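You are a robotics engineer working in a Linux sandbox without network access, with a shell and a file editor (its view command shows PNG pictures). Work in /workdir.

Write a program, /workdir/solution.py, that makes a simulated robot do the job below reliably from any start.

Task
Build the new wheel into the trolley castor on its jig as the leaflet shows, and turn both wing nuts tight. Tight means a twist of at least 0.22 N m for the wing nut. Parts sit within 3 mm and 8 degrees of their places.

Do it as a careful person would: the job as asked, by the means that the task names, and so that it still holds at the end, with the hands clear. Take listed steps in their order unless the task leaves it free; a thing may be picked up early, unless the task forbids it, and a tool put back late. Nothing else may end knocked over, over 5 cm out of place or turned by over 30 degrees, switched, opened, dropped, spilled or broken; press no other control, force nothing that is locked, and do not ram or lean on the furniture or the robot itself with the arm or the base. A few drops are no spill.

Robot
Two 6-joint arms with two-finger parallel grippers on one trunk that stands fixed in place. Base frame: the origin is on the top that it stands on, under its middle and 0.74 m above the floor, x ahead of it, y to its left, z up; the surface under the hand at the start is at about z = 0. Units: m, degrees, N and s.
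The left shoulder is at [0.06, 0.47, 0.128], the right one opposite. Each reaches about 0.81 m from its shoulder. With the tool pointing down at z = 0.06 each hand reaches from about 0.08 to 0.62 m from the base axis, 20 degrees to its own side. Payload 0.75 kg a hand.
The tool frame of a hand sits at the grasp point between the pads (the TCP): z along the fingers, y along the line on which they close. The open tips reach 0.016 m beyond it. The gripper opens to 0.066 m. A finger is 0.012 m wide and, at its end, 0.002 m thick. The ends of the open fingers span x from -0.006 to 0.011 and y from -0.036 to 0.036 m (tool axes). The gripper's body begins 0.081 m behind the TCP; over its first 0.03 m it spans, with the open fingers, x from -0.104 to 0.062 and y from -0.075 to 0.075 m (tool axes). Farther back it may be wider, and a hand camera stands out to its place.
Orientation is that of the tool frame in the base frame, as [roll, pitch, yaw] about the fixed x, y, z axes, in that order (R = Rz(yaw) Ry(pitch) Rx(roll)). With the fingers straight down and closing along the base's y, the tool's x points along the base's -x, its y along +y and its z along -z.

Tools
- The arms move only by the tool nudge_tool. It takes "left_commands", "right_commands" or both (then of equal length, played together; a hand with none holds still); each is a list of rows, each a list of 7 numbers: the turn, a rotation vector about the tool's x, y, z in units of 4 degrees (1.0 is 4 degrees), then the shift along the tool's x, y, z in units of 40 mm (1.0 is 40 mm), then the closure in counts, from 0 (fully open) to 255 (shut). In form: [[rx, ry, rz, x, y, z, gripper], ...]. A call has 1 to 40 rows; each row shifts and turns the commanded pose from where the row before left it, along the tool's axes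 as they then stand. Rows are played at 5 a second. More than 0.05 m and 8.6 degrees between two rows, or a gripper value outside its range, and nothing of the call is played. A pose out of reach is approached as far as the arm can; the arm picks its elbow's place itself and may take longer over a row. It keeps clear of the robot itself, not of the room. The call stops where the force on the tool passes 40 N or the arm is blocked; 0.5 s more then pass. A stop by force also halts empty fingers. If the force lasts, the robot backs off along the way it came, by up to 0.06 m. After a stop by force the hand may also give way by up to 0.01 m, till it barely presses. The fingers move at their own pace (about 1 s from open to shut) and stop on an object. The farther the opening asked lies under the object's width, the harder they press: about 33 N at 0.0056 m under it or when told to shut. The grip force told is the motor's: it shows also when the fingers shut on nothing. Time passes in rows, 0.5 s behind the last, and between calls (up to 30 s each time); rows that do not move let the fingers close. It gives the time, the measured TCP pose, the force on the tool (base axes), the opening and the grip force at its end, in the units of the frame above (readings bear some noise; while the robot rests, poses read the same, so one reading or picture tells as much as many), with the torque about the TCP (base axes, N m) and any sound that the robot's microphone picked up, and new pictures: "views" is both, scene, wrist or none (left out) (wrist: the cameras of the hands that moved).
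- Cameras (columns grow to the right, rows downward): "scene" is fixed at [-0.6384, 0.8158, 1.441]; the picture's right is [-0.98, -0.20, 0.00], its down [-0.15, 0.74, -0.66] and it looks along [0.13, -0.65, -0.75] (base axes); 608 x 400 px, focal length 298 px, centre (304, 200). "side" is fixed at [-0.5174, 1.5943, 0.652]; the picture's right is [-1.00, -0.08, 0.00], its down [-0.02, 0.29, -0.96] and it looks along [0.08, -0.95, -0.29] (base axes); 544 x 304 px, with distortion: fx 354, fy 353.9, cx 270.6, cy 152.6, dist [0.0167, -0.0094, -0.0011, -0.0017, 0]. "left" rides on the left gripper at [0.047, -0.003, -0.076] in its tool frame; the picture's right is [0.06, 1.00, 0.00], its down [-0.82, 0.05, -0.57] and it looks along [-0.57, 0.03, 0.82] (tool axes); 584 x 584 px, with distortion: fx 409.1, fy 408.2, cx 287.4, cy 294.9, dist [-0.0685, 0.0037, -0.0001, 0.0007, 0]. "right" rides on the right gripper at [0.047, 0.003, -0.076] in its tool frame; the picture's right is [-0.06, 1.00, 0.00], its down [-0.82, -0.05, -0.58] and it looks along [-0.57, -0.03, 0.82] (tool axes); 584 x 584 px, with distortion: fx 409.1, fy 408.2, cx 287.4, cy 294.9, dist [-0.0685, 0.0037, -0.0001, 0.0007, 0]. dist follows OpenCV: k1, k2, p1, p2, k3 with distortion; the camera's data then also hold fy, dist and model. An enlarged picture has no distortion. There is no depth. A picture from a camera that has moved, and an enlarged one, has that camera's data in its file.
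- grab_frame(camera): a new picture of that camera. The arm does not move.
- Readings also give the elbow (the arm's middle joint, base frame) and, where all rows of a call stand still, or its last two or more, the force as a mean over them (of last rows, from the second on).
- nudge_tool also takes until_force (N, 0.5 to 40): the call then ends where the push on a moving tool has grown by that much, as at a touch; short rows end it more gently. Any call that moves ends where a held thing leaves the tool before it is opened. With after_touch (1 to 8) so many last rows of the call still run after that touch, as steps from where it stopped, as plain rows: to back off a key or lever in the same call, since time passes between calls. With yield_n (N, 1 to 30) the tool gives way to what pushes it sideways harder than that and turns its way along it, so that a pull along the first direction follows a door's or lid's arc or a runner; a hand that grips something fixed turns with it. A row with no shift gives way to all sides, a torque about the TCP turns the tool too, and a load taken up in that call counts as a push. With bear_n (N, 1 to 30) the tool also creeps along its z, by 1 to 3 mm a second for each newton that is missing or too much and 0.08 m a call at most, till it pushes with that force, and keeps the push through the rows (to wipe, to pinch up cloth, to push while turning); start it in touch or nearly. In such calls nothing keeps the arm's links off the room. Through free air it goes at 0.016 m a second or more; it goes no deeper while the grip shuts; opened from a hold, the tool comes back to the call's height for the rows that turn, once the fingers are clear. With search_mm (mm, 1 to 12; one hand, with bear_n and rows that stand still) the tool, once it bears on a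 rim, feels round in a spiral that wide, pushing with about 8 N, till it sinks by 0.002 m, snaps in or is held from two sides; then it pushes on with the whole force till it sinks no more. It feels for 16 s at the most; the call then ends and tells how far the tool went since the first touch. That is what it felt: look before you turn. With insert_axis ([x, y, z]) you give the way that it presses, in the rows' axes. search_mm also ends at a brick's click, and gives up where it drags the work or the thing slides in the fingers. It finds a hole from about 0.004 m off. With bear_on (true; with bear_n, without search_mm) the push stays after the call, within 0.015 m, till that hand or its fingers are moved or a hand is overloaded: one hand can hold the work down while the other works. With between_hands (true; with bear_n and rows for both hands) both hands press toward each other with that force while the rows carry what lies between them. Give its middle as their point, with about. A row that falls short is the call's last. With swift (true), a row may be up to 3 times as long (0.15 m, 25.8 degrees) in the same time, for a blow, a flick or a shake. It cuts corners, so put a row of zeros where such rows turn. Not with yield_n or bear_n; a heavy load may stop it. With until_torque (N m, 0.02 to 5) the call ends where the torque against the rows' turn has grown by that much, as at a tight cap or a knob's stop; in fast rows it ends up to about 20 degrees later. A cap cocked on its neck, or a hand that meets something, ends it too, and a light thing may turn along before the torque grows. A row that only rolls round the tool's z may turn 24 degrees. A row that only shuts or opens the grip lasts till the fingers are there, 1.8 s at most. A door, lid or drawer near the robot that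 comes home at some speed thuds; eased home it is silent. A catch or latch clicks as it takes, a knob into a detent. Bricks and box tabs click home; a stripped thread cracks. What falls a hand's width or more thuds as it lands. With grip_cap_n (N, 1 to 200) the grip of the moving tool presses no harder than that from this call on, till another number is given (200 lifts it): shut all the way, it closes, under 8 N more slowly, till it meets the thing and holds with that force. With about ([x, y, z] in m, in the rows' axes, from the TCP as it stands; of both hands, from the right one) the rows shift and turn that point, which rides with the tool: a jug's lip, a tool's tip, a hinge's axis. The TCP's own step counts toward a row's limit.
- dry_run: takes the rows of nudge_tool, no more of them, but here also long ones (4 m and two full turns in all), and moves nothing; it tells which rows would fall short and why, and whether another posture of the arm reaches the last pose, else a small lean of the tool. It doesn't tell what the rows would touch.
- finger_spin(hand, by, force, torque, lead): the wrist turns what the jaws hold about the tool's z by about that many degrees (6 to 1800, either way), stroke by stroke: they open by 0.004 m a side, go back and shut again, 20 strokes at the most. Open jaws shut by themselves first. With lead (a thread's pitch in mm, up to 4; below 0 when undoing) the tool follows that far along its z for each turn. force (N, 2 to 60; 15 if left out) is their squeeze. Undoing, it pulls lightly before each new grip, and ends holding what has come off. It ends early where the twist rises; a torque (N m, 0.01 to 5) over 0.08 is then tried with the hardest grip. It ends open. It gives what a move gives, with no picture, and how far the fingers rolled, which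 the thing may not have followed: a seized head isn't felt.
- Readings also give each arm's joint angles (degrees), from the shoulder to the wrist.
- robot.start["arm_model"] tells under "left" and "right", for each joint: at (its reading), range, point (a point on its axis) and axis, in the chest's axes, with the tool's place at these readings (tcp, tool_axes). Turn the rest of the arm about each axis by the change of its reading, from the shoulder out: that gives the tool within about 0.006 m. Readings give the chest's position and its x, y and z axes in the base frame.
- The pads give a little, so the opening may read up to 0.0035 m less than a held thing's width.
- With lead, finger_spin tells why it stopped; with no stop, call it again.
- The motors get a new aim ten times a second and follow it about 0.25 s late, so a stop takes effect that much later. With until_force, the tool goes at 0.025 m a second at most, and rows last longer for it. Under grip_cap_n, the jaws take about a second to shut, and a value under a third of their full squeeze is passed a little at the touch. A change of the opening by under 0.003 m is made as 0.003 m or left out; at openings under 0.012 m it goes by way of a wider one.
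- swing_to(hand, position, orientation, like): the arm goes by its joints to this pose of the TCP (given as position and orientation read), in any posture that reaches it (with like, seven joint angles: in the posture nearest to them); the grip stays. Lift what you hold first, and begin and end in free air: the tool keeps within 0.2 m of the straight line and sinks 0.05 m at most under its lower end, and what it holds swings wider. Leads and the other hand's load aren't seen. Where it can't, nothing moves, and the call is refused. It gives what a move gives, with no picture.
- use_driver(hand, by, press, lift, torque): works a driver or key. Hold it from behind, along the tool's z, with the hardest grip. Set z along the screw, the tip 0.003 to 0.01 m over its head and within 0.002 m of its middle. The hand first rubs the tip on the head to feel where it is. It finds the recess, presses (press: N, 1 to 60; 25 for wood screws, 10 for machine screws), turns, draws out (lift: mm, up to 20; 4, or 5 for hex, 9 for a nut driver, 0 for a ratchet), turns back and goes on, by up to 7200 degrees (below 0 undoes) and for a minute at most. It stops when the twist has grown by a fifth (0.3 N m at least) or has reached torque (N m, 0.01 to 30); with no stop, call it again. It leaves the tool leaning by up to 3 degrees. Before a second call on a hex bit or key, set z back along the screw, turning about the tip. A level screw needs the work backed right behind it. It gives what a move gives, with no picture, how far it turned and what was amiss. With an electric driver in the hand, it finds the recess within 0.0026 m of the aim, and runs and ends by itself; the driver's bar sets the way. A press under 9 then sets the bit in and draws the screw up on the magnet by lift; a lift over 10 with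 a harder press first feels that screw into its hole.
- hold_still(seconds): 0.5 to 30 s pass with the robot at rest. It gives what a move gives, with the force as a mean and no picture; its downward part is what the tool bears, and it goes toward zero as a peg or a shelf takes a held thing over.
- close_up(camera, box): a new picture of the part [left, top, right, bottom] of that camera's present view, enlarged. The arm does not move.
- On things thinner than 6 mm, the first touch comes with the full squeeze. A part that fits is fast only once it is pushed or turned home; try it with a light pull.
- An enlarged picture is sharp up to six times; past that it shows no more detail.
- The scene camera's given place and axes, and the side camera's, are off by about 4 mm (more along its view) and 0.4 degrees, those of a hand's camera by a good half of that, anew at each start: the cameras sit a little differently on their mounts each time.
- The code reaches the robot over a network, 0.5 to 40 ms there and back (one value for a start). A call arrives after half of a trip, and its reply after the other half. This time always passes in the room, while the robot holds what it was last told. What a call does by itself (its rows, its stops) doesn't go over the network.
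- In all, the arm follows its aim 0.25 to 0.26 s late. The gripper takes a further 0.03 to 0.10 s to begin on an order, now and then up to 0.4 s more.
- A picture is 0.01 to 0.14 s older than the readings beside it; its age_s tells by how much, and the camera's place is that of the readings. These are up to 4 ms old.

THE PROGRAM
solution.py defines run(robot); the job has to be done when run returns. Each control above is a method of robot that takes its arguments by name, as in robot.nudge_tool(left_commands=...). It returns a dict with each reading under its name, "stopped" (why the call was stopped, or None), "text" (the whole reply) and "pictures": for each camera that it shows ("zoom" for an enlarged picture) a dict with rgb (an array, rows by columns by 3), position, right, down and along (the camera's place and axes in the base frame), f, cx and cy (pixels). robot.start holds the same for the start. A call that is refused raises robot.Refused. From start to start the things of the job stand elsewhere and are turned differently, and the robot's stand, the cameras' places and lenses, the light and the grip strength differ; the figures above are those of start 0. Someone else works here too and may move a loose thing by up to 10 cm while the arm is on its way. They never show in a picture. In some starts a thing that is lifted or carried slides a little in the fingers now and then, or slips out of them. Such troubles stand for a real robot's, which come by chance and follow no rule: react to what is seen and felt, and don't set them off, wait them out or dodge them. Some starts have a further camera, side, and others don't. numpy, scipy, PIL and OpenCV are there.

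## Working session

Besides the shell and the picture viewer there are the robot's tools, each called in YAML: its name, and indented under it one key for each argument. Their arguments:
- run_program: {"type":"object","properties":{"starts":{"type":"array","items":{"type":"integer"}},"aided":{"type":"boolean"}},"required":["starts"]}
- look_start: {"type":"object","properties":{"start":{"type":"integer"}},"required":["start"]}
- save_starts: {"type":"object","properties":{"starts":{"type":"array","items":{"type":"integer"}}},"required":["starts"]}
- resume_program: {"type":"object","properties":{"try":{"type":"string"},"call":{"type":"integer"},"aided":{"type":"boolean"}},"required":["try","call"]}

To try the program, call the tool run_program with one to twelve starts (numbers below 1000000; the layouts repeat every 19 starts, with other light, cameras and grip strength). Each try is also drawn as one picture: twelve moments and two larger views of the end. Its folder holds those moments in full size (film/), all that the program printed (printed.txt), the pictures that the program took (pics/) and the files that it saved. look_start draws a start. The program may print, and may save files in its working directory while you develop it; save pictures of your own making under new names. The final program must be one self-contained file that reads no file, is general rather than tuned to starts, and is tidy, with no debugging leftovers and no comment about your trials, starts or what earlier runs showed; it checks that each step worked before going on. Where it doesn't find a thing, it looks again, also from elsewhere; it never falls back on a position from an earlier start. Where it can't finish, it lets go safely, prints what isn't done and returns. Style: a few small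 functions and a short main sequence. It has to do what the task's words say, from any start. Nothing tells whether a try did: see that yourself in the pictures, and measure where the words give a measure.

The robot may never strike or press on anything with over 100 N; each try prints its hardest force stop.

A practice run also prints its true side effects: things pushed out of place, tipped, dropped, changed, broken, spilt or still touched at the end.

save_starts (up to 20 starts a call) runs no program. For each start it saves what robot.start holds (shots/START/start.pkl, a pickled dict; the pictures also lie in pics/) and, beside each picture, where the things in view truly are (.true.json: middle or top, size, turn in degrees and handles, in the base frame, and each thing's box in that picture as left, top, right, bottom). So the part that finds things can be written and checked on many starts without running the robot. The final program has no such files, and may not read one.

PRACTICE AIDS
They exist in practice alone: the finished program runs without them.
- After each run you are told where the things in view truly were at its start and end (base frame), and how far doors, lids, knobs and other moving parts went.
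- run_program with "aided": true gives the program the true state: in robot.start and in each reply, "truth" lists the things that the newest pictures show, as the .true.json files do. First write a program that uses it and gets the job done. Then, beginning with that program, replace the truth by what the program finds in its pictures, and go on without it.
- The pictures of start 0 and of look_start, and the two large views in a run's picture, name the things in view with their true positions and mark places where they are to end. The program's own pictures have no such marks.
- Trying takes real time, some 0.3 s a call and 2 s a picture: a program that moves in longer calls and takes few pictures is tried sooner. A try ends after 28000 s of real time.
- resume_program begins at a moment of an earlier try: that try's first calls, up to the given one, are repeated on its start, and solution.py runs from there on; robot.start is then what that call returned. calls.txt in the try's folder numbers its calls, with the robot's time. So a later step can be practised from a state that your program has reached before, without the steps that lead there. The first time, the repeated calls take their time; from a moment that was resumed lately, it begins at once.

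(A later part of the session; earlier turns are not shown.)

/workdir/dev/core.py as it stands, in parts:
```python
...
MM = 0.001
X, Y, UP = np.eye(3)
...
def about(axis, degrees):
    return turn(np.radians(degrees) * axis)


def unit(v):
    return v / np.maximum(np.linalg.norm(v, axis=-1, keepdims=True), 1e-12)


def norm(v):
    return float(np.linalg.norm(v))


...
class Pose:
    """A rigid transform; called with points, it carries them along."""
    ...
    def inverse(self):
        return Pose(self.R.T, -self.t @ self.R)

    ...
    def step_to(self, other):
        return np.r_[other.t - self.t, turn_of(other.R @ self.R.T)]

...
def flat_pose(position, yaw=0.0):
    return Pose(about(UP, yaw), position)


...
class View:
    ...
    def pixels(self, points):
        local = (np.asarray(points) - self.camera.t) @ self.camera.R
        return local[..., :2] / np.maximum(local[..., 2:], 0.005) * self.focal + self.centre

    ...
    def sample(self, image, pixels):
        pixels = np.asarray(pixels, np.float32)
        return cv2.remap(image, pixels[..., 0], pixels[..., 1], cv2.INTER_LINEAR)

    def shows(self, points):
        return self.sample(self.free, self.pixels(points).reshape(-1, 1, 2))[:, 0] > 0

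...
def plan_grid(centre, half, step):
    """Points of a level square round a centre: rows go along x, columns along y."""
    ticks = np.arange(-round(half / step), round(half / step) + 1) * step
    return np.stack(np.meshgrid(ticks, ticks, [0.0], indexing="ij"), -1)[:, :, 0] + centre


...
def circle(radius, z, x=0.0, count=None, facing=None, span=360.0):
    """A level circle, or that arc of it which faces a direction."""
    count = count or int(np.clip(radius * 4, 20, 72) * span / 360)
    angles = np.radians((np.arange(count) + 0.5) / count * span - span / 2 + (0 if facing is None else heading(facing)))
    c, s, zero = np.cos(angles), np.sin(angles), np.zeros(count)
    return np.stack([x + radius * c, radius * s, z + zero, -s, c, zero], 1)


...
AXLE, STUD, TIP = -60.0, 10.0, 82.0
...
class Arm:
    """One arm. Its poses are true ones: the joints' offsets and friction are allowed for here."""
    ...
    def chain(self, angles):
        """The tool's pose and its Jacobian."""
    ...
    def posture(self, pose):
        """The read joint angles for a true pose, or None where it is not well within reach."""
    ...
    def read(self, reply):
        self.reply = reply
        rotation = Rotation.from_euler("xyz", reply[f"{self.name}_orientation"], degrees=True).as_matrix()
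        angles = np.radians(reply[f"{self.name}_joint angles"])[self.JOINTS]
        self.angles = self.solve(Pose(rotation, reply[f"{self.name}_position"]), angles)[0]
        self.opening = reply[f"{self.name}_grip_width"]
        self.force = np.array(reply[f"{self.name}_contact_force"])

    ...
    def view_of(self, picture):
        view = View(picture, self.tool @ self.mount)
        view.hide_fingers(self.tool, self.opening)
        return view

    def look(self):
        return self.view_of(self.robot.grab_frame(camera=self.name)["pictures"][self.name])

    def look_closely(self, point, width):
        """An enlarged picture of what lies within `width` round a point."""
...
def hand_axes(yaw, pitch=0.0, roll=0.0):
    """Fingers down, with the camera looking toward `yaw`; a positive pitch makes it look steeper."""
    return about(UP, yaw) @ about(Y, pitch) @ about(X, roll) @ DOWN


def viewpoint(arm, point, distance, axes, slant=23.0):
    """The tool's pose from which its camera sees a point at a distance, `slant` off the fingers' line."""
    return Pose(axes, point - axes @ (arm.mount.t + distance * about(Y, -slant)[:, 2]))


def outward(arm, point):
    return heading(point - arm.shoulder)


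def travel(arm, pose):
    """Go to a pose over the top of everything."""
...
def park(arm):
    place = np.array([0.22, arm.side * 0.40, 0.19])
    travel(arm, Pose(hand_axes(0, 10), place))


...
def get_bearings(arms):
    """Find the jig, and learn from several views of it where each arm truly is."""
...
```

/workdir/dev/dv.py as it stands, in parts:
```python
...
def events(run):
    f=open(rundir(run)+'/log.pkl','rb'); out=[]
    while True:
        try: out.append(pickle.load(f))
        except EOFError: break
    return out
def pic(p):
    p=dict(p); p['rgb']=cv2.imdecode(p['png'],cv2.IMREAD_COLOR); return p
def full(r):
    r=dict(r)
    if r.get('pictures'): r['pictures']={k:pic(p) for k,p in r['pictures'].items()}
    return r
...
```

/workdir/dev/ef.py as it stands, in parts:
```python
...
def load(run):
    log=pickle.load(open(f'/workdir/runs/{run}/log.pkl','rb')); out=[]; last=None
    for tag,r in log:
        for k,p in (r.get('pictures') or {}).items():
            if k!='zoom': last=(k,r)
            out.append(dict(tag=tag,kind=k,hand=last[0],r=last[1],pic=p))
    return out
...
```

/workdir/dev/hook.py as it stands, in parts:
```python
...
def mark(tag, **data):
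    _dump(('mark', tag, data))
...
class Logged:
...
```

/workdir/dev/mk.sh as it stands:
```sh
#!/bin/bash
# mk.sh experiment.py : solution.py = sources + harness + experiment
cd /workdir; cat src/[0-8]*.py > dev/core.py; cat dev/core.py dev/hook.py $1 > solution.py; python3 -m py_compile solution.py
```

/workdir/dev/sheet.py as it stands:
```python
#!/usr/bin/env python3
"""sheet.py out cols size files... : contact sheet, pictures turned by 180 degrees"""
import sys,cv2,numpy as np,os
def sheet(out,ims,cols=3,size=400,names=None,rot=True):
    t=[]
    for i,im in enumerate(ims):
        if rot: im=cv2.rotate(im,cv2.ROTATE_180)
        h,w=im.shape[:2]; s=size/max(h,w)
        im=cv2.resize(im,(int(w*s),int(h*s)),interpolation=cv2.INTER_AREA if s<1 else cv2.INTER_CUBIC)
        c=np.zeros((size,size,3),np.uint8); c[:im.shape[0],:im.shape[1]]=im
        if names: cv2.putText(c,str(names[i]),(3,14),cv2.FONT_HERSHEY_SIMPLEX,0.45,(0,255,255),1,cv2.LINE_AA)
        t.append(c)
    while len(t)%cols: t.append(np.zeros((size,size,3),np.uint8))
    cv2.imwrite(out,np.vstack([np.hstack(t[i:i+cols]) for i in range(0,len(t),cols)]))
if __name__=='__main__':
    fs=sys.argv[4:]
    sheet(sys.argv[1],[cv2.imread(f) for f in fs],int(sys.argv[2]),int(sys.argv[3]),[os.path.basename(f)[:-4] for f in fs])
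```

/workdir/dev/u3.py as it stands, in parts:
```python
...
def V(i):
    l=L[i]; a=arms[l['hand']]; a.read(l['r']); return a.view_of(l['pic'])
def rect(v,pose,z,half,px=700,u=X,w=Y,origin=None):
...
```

View /workdir/pics/a.png

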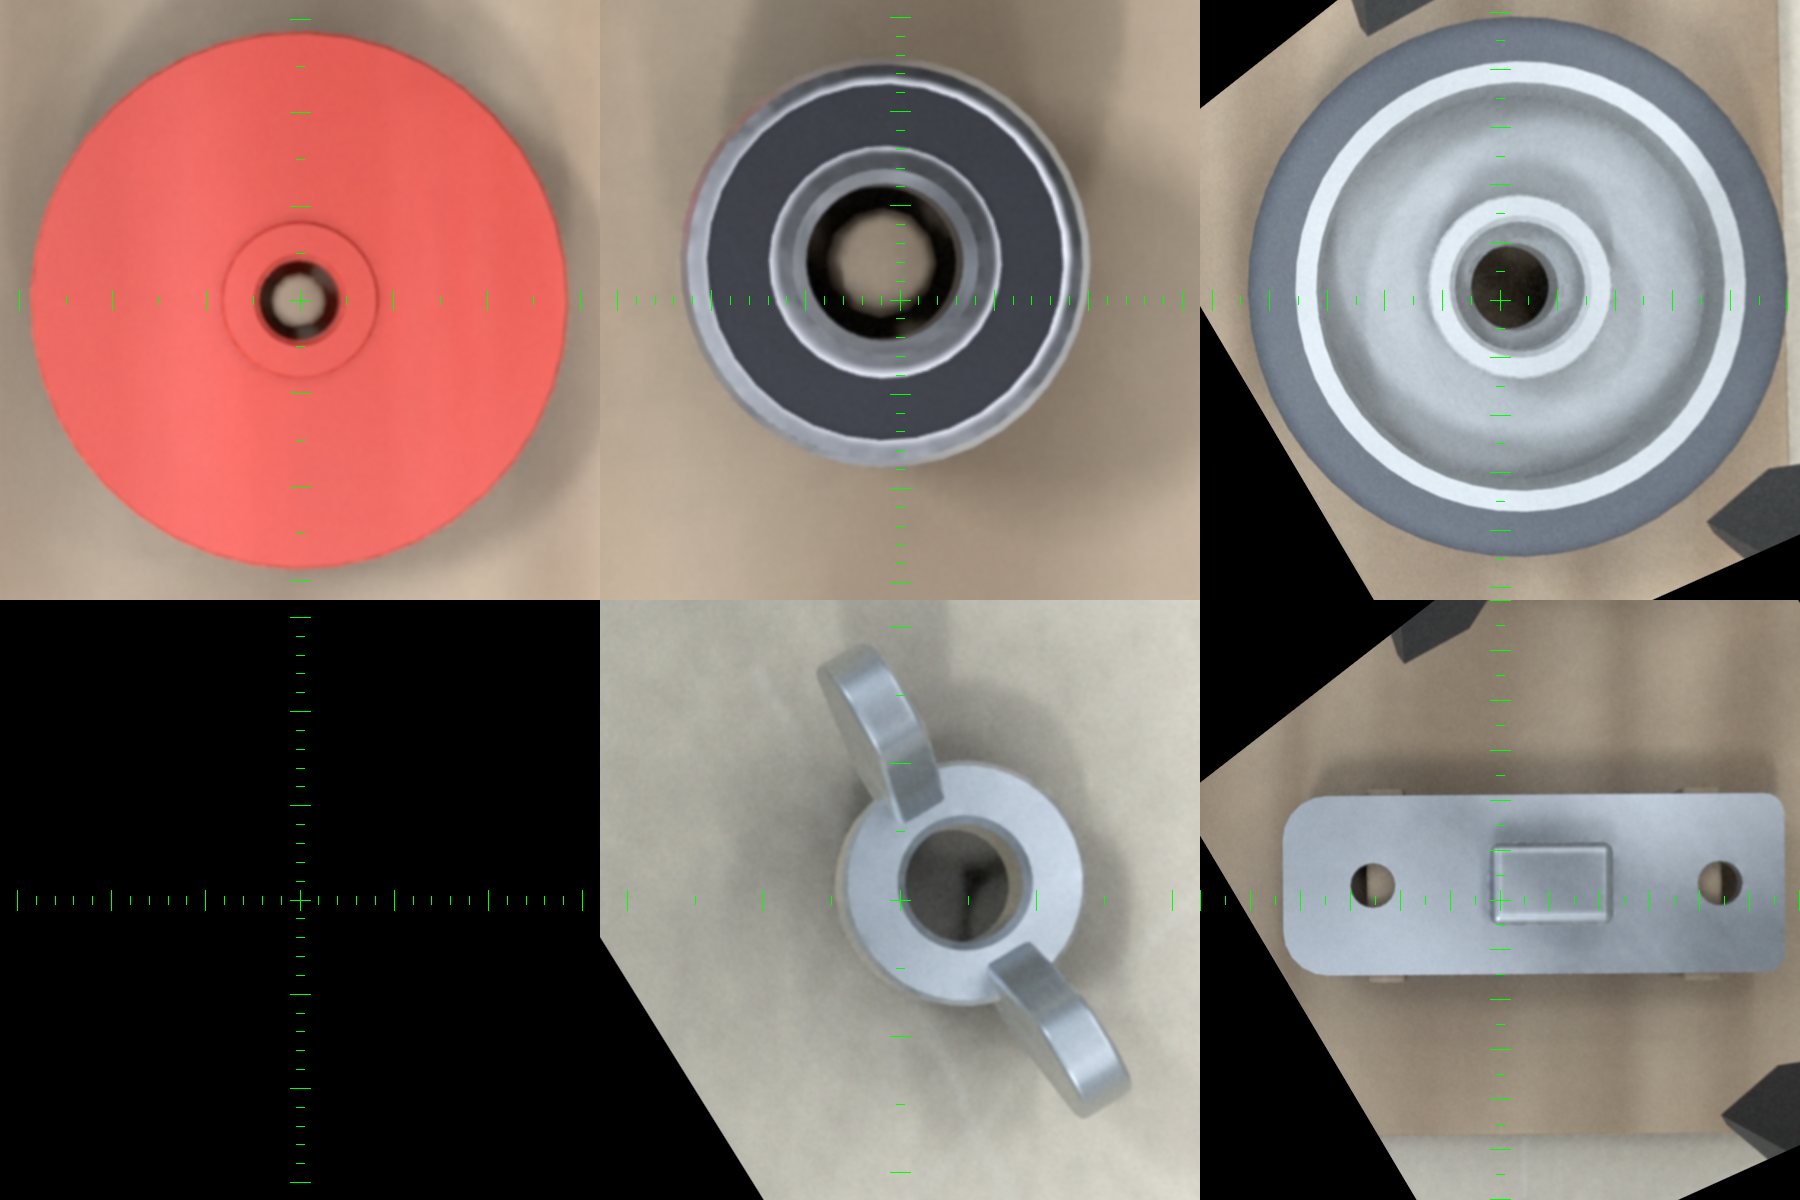

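```bash
cd /workdir/dev; cat > u5.py <<'E'
from u3 import *
def locate(v,c,rings,z,half=25,step=0.25):
    g=plan_grid(np.array(c)+z*MM*UP,half*MM+max(rings)*MM,step*MM); im=v.sample(v.tone,v.pixels(g))
    gx=cv2.Sobel(im,cv2.CV_32F,0,1,ksize=5)/64; gy=cv2.Sobel(im,cv2.CV_32F,1,0,ksize=5)/64
    a=(gx*gx-gy*gy).sum(2); b=(2*gx*gy).sum(2); n=(gx*gx+gy*gy).sum(2)+0.02**2
    k=plan_grid(np.zeros(3),max(rings)+2,step); r=np.hypot(k[...,0],k[...,1]); th=np.arctan2(k[...,1],k[...,0])
    w=sum(np.exp(-(r-q)**2/0.3)/q for q in rings)
    s=cv2.filter2D(a/n,-1,(w*np.cos(2*th)).astype('f'),borderType=0)+cv2.filter2D(b/n,-1,(w*np.sin(2*th)).astype('f'),borderType=0)
    return flat_pose(g[np.unravel_index(s.argmax(),s.shape)]-z*MM*UP)
out=[]
for name,idx,c,z,rings,half in (('guard',27,(.233,.241,.016),6,(8.2,5),32),('bearing',31,(.322,.218,.016),7,(9.5,6.2),15.9),('wheel',41,(.321,-.183,.014),26,(15.8,12.3),52),('washer',53,(.23,-.145,.016),2,(11,),15.9),('nut',59,(.159,-.205,0),9,(8.7,4.9),22),('nut',57,(.159,-.205,0),9,(8.7,4.9),22)):
    v=V(idx); p=locate(v,c,rings,z); 
    e=p.inverse()(v.camera.t); u=unit(np.cross(UP,e)); print(name,(p.t*1e3).round(1),(e*1e3).round())
    if idx==57: u=about(UP,-60)[:,0]
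    out.append(rect(v,p,z,half,600,u=u,w=UP))
sheet('/workdir/pics/a.png',out,3,600,rot=False)
E
python3 u5.py
```

```text
guard [230.5 241.5  16. ] [-124.   -2.   87.]
bearing [320.  220.2  16. ] [-126.   -2.   84.]
wheel [ 326.8 -179.    14. ] [  18. -138.  116.]
washer [ 235.3 -143.    16. ] [  18. -138.  102.]
nut [ 164.5 -204.2    0. ] [  21. -139.  110.]
nut [ 149.5 -210.5    0. ] [-127.  -61.  101.]
```

View /workdir/pics/a.png

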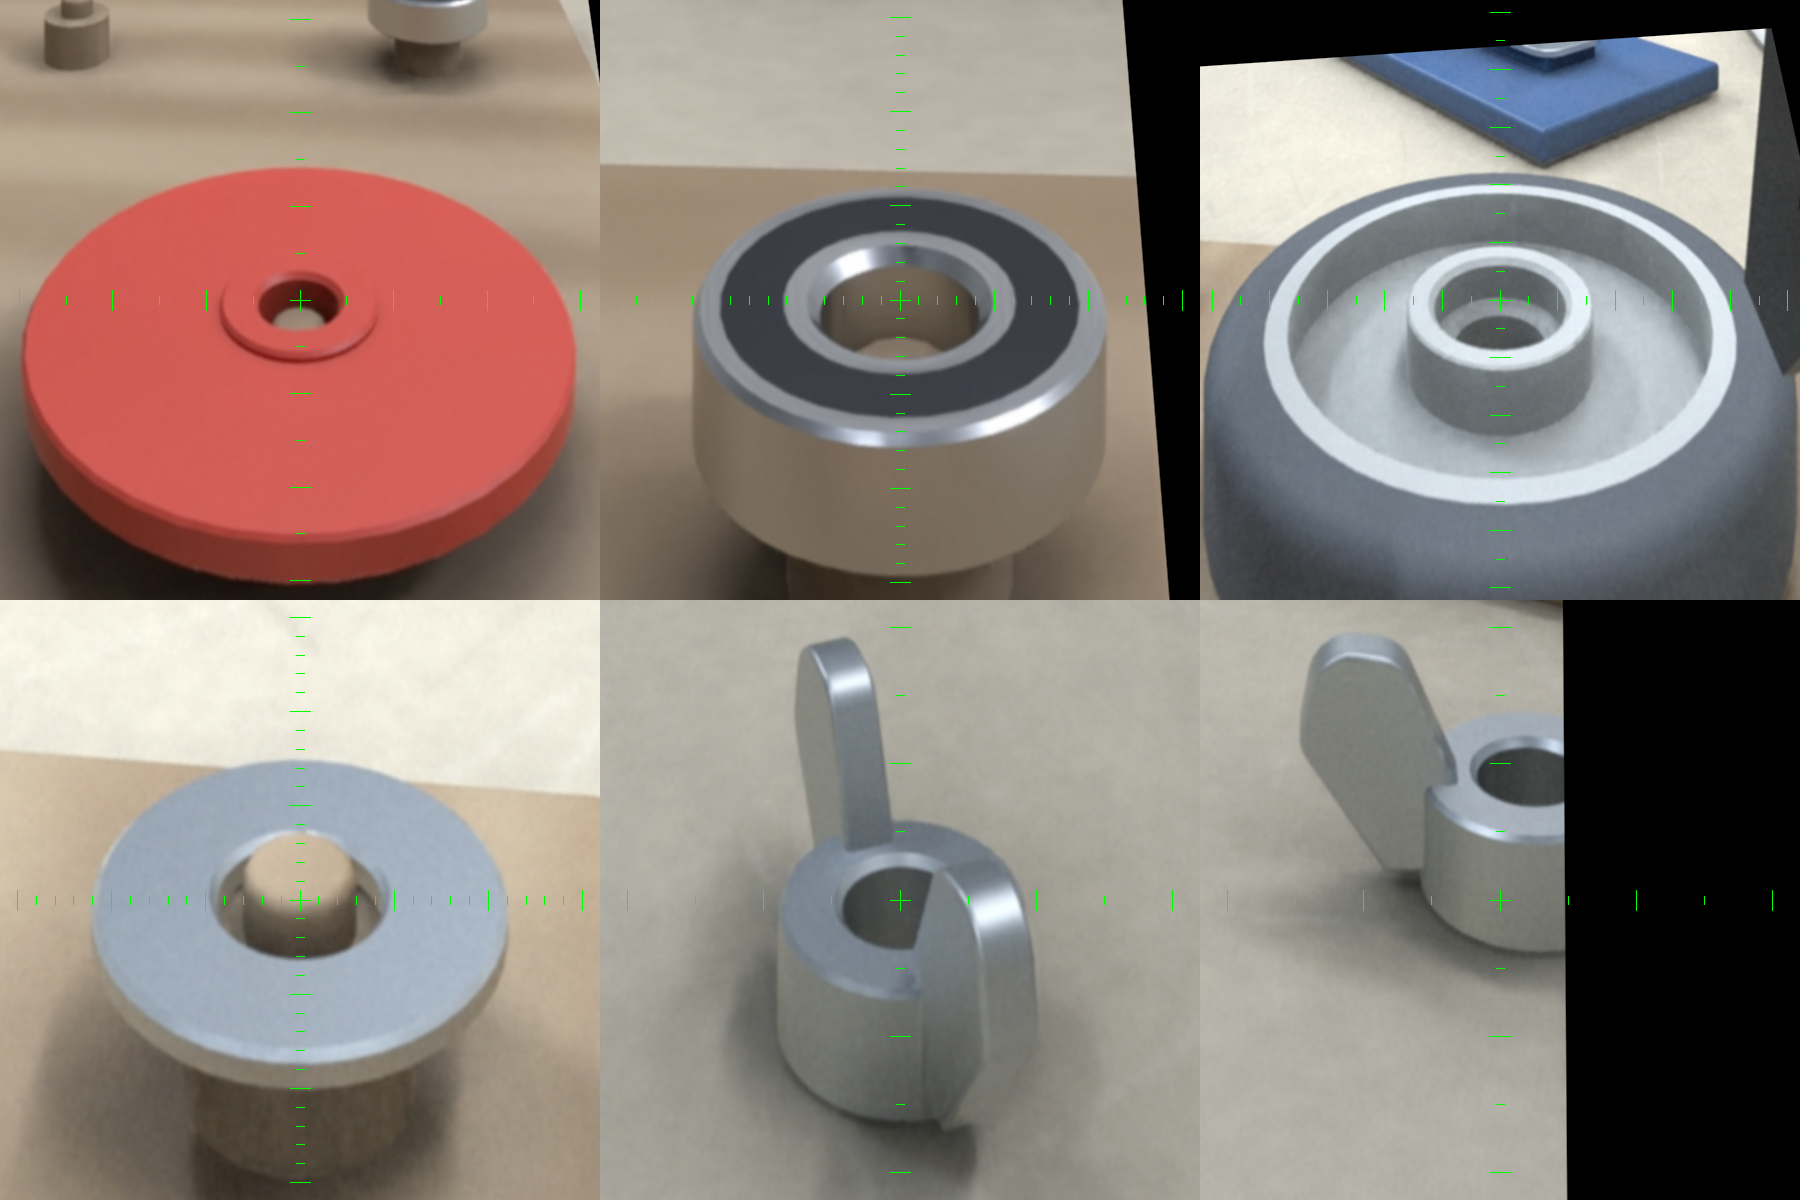

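```bash
cd /workdir/dev; cat >> dv.py <<'E'

class Replay:
    """Plays the logged replies back in their order."""
    class Refused(Exception): pass
    def __init__(s,run,upto=None):
        s.ev=events(run); s.start=full(s.ev[0][2]); s.calls=[e for e in s.ev if e[0] in('call','refused')]; s.i=0
    def __getattr__(s,name):
        def call(**kw):
            if s.i>=len(s.calls): raise EOFError('log ended')
            e=s.calls[s.i]; s.i+=1
            if e[1][0]!=name: raise EOFError(f'call {s.i}: log has {e[1][0]}, program asks {name}')
            if e[0]=='refused': raise s.Refused(e[2])
            return full(e[2])
        return call
def marks(ev,tag): return [e[2] for e in ev if e[0]=='mark' and e[1]==tag]
def all_truth(ev):
    seen={}
    for e in ev:
        if e[0] in('start','call'):
            for t in e[2].get('truth') or []: seen[(t['name'],tuple(t['centre']))]=t
    return list(seen.values())
def locate(v,c,rings,z,half=25,step=0.25):
    g=plan_grid(np.array(c)+z*MM*UP,half*MM+max(rings)*MM,step*MM); im=v.sample(v.tone,v.pixels(g))
    gx=cv2.Sobel(im,cv2.CV_32F,0,1,ksize=5)/64; gy=cv2.Sobel(im,cv2.CV_32F,1,0,ksize=5)/64
    a=(gx*gx-gy*gy).sum(2); b=(2*gx*gy).sum(2); n=(gx*gx+gy*gy).sum(2)+0.02**2
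    k=plan_grid(np.zeros(3),max(rings)+2,step); r=np.hypot(k[...,0],k[...,1]); th=np.arctan2(k[...,1],k[...,0])
    w=sum(np.exp(-(r-q)**2/0.3)/q for q in rings)
    s=cv2.filter2D(a/n,-1,(w*np.cos(2*th)).astype('f'),borderType=0)+cv2.filter2D(b/n,-1,(w*np.sin(2*th)).astype('f'),borderType=0)
    return flat_pose(g[np.unravel_index(s.argmax(),s.shape)]-z*MM*UP)
E
cat > u6.py <<'E'
from dv import *
import core
rb=Replay(sys.argv[1]); arms=[Arm(rb,'left'),Arm(rb,'right')]
S={}
adj=core.adjust
def spy(a,s,j): S['s']=list(s); return adj(a,s,j)
core.adjust=spy
jig=get_bearings(arms)
print(jig.t,jig.yaw,[np.degrees(a.offsets).round(2) for a in arms])
for arm,q,seen,w in S['s']:
    m=jig.step_to(arm.chain(q+arm.offsets)[0]@arm.mount@seen); print(arm.name[0],(m*[1e3,1e3,1e3,57,57,57]).round(2),(w@m).round(1))
for a in arms: print((a.first_mount.step_to(a.mount)*[1e3,1e3,1e3,57,57,57]).round(2))
T=all_truth(rb.ev)
RG={'thread guard':((28.8,4.2),5,16),'ball bearing':((9.5,6.2),7,16),'new trolley wheel':((39,35.4),25,14),'flat washer':((11,),2,16),'wing nut':((8.7,4.5),9,0)}
last=None
for e in rb.calls[rb.i:]:
    if e[1][0]=='nudge_tool': last=e[2]
    elif e[1][0]=='grab_frame':
        h=e[1][1]['camera']; a=arms[h=='right']; a.read(last); v=a.view_of(pic(e[2]['pictures'][h]))
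        for t in T:
            if t['name'] in RG:
                rings,z,foot=RG[t['name']]; c=np.r_[t['centre'][:2],foot*MM]
                if v.shows(c+circle(max(rings),z)[:,:3]*MM).mean()>0.8:
                    p=locate(v,c,rings,z,12,0.4); print(h[0],t['name'][-7:],(c*1e3).round()[:2],((p.t-c)*1e3).round(1)[:2],'eye',((v.camera.t-c)*1e3).round())
E
python3 u6.py 8:0
```

```text
[0.27462236 0.05711826 0.        ] 137.6640567034747 [array([-1.27, -0.09,  0.44,  1.34,  0.68,  0.11]), array([ 2.25,  0.12, -0.08, -3.76, -2.84, -1.56])]
l [ 0.3  -0.07  0.67  0.55  0.27 -0.09] [ 1.2 -0.7  0.6  3.1  1.4 -0.9]
l [0.05 0.58 0.26 0.08 0.06 0.04] [0.7 1.8 0.7 0.7 0.6 0.4]
l [ 0.11  0.05 -0.    0.13 -0.12 -0.07] [ 0.3  0.1  0.1  1.1 -1.  -0.8]
l [-0.43  0.1   0.8   0.1  -0.06 -0.01] [-0.9 -0.3  2.5  0.8 -0.5 -0.1]
l [-0.09 -0.05 -1.02 -0.    0.28 -0.01] [ 0.2 -0.1 -3.1 -0.2  2.3 -0.1]
l [ 0.14  0.02  0.11 -0.08 -0.09 -0.03] [ 0.5  0.1  0.3 -0.8 -0.8 -0.3]
l [ 0.16 -2.36 -3.18 -0.61  0.    0.31] [-1.  -4.  -8.7 -4.5  0.8  3. ]
l [-0.55  0.63  0.5  -0.01 -0.01  0.02] [-1.3  1.7  1.6 -0.1 -0.   0.2]
r [ 0.01  0.16 -0.49  0.01 -0.1  -0.06] [-0.3  0.6 -1.4  0.1 -0.8 -0.6]
r [-0.31 -0.11 -0.08  0.16 -0.06 -0.09] [-1.3 -0.5 -0.2  1.5 -0.4 -0.9]
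r [-0.01  0.34  0.39  0.04  0.08  0.1 ] [0.2 1.4 1.2 0.2 0.6 1.1]
r [-0.07 -0.12  0.64 -0.03 -0.07  0.05] [-0.3 -0.3  2.2 -0.4 -0.7  0.5]
r [-0.01 -0.06  0.77 -0.2  -0.05  0.05] [-0.1 -0.3  2.6 -1.8 -0.4  0.5]
r [ 0.43 -0.12 -1.47 -0.04 -0.29 -0.02] [ 0.1 -0.5 -4.2 -0.4 -2.4 -0.2]
r [ 1.    0.18 -1.45 -0.07 -0.23 -0.16] [ 2.4  0.1 -4.  -0.2 -1.3 -1.6]
[-0.34 -0.33 -0.02 -0.25  0.19 -0.  ]
[-0.02 -0.04 -0.16 -0.01  0.06 -0.01]
l d guard [233. 241.] [-1.2  0.8] eye [-51. -35. 257.]
l  washer [ 230. -145.] [3.6 4. ] eye [-48. 351. 257.]
l  washer [ 231. -200.] [4.  4.8] eye [-49. 406. 257.]
l ing nut [ 159. -205.] [4.8 4. ] eye [ 23. 411. 273.]
l bearing [322. 218.] [-0.4  3.2] eye [-18.   7. 261.]
l bearing [326. 348.] [-2.8  4. ] eye [-29.  41. 262.]
l d guard [235. 331.] [-2.  2.] eye [-63.  26. 260.]
l d guard [233. 241.] [-2.   2.4] eye [-61. 116. 260.]
l bearing [326. 348.] [-2.8  2.8] eye [-154.    9.  260.]
l bearing [322. 218.] [-1.6  4. ] eye [-150.  139.  260.]
r  washer [ 231. -200.] [4.8 0.8] eye [-111.   -9.  259.]
r ing nut [ 159. -205.] [ 4.8 -0.4] eye [-39.  -4. 275.]
r y wheel [ 321. -183.] [4.8 3.2] eye [-17. -41. 261.]
r  washer [ 230. -145.] [4.4 2.8] eye [ 74. -79. 259.]
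r  washer [ 231. -200.] [4.8 2.8] eye [ 73. -24. 259.]
r ing nut [ 148. -314.] [ 6.4 -0.4] eye [-31. -12. 277.]
r  washer [ 230. -145.] [4.4 0. ] eye [-113. -181.  261.]
r  washer [ 231. -200.] [5.2 0.4] eye [-114. -126.  261.]
r ing nut [ 159. -205.] [ 5.2 -0.4] eye [ -42. -121.  277.]
```

```bash
cd /workdir/dev; cat > u7.py <<'E'
from dv import *
import json
for s in range(19):
    T=json.load(open(f'../shots/{s}/pics/000_scene.true.json'))['things']
    j=[t for t in T if t['name']=='castor fork'][0]; J=flat_pose(np.r_[j['centre'][:2],0],j['yaw'])
    class R: start=pickle.load(open(f'../shots/{s}/start.pkl','rb'))
    out=[]
    for h in('left','right'):
        a=Arm(R,h)
        for x in (AXLE,STUD):
            p=J([x*MM,0,0.115]); d=norm((p-a.shoulder)[:2]); w=norm(p+0.2*UP-a.shoulder)
            lean=[l for l in range(0,40,2) if a.posture(Pose(hand_axes(outward(a,p),-l),p)) is not None]
            out.append(f"{h[0]}{'AS'[x>0]} {d:.3f} lean {lean[0] if lean else '--':>2}")
    print(f'{s:2}',' | '.join(out),J([AXLE*MM,0,0]).round(3)[:2],a.shoulder.round(3))
print(np.degrees(a.limits).T)
E
python3 u7.py
```

```text
 0 lA 0.523 lean  0 | lS 0.457 lean  0 | rA 0.548 lean  0 | rS 0.570 lean  2 [0.317 0.014] [ 0.06  -0.47   0.128]
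 1 lA 0.540 lean  0 | lS 0.545 lean  0 | rA 0.521 lean  0 | rS 0.465 lean  0 [ 0.306 -0.011] [ 0.06  -0.47   0.128]
 2 lA 0.519 lean  0 | lS 0.458 lean  0 | rA 0.460 lean  0 | rS 0.530 lean  0 [ 0.197 -0.03 ] [ 0.06  -0.47   0.128]
 3 lA 0.489 lean  0 | lS 0.470 lean  0 | rA 0.510 lean  0 | rS 0.572 lean  2 [0.229 0.011] [ 0.06  -0.47   0.128]
 4 lA 0.419 lean  0 | lS 0.420 lean  0 | rA 0.636 lean 20 | rS 0.583 lean  6 [0.293 0.122] [ 0.06  -0.47   0.128]
 5 lA 0.444 lean  0 | lS 0.468 lean  0 | rA 0.574 lean  2 | rS 0.513 lean  0 [0.254 0.07 ] [ 0.06  -0.47   0.128]
 6 lA 0.381 lean  0 | lS 0.351 lean  0 | rA 0.670 lean 30 | rS 0.644 lean 22 [0.284 0.161] [ 0.06  -0.47   0.128]
 7 lA 0.513 lean  0 | lS 0.545 lean  0 | rA 0.482 lean  0 | rS 0.504 lean  0 [ 0.223 -0.017] [ 0.06  -0.47   0.128]
 8 lA 0.413 lean  0 | lS 0.460 lean  0 | rA 0.554 lean  0 | rS 0.544 lean  0 [0.172 0.072] [ 0.06  -0.47   0.128]
 9 lA 0.448 lean  0 | lS 0.516 lean  0 | rA 0.548 lean  0 | rS 0.483 lean  0 [0.224 0.053] [ 0.06  -0.47   0.128]
10 lA 0.600 lean 10 | lS 0.580 lean  4 | rA 0.455 lean  0 | rS 0.419 lean  0 [ 0.297 -0.082] [ 0.06  -0.47   0.128]
11 lA 0.457 lean  0 | lS 0.475 lean  0 | rA 0.500 lean  0 | rS 0.519 lean  0 [0.152 0.022] [ 0.06  -0.47   0.128]
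12 lA 0.426 lean  0 | lS 0.403 lean  0 | rA 0.632 lean 18 | rS 0.598 lean 10 [0.297 0.116] [ 0.06  -0.47   0.128]
13 lA 0.462 lean  0 | lS 0.506 lean  0 | rA 0.502 lean  0 | rS 0.496 lean  0 [0.168 0.02 ] [ 0.06  -0.47   0.128]
14 lA 0.538 lean  0 | lS 0.539 lean  0 | rA 0.545 lean  0 | rS 0.488 lean  0 [0.329 0.004] [ 0.06  -0.47   0.128]
15 lA 0.443 lean  0 | lS 0.513 lean  0 | rA 0.568 lean  2 | rS 0.526 lean  0 [0.245 0.067] [ 0.06  -0.47   0.128]
16 lA 0.479 lean  0 | lS 0.521 lean  0 | rA 0.507 lean  0 | rS 0.515 lean  0 [0.209 0.015] [ 0.06  -0.47   0.128]
17 lA 0.491 lean  0 | lS 0.424 lean  0 | rA 0.464 lean  0 | rS 0.534 lean  0 [ 0.145 -0.014] [ 0.06  -0.47   0.128]
18 lA 0.498 lean  0 | lS 0.487 lean  0 | rA 0.483 lean  0 | rS 0.535 lean  0 [ 0.2   -0.008] [ 0.06  -0.47   0.128]
[[-175. -104.    2. -175. -105. -175.]
 [ 175.   70.  178.  175.  126.  175.]]
```

```bash
cd /workdir; cat > exp/e2.py <<'E'

SURVEY = [(0.27, 0.26), (0.33, 0.39), (0.34, 0.15), (0.15, 0.15), (0.14, 0.31)]
def run(robot):
    robot = Logged(robot)
    arms = [Arm(robot, 'left'), Arm(robot, 'right')]
    jig = get_bearings(arms)
    mark('calib', jig=(jig.R, jig.t), offsets=[a.offsets for a in arms], mounts=[(a.mount.R, a.mount.t) for a in arms])
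    print('jig', (jig.t*1e3).round(1), round(jig.yaw,1), [np.degrees(a.offsets).round(1) for a in arms])
    rng = np.random.default_rng(int(abs(jig.yaw)*100))
    for arm in arms:
        seen = {}
        for x, y in SURVEY:
            spot = np.array([x, y * arm.side, 0.01])
            pose = viewpoint(arm, spot, 0.29, hand_axes(outward(arm, spot), 12), 20)
            if arm.posture(pose) is None:
                print('unreach', spot); continue
            travel(arm, pose)
            v = arm.look()
            mark('survey', hand=arm.name)
            for t in robot.truth:
                if t['centre'][1] * arm.side > 0: seen[(t['name'], tuple(np.round(t['centre'], 2)))] = t
        done = []
        for (name, _), t in sorted(seen.items()):
            size = {'thread guard': .085, 'ball bearing': .05, 'brass spacer': .05, 'new trolley wheel': .13, 'fork side plate': .13, 'flat washer': .05, 'wing nut': .065}.get(name)
            if size is None or (name in done and name != 'wing nut'): continue
            done.append(name)
            top = np.r_[t['centre'][:2], t['foot_top_z'][1]]
            yaw = np.clip(outward(arm, top) + rng.uniform(-60, 60), -150, 150)
            if top[0] > 0.34: yaw = -arm.side * 90
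            pose = Pose(hand_axes(yaw), top + UP * (0.085 if size > 0.1 else 0.06))
            if arm.posture(pose) is None:
                print('unreach', name, top); continue
            travel(arm, pose)
            arm.look_closely(top, size)
            mark('close', hand=arm.name, thing=t)
        park(arm)
E
dev/mk.sh exp/e2.py
```

```text
(no output)
```

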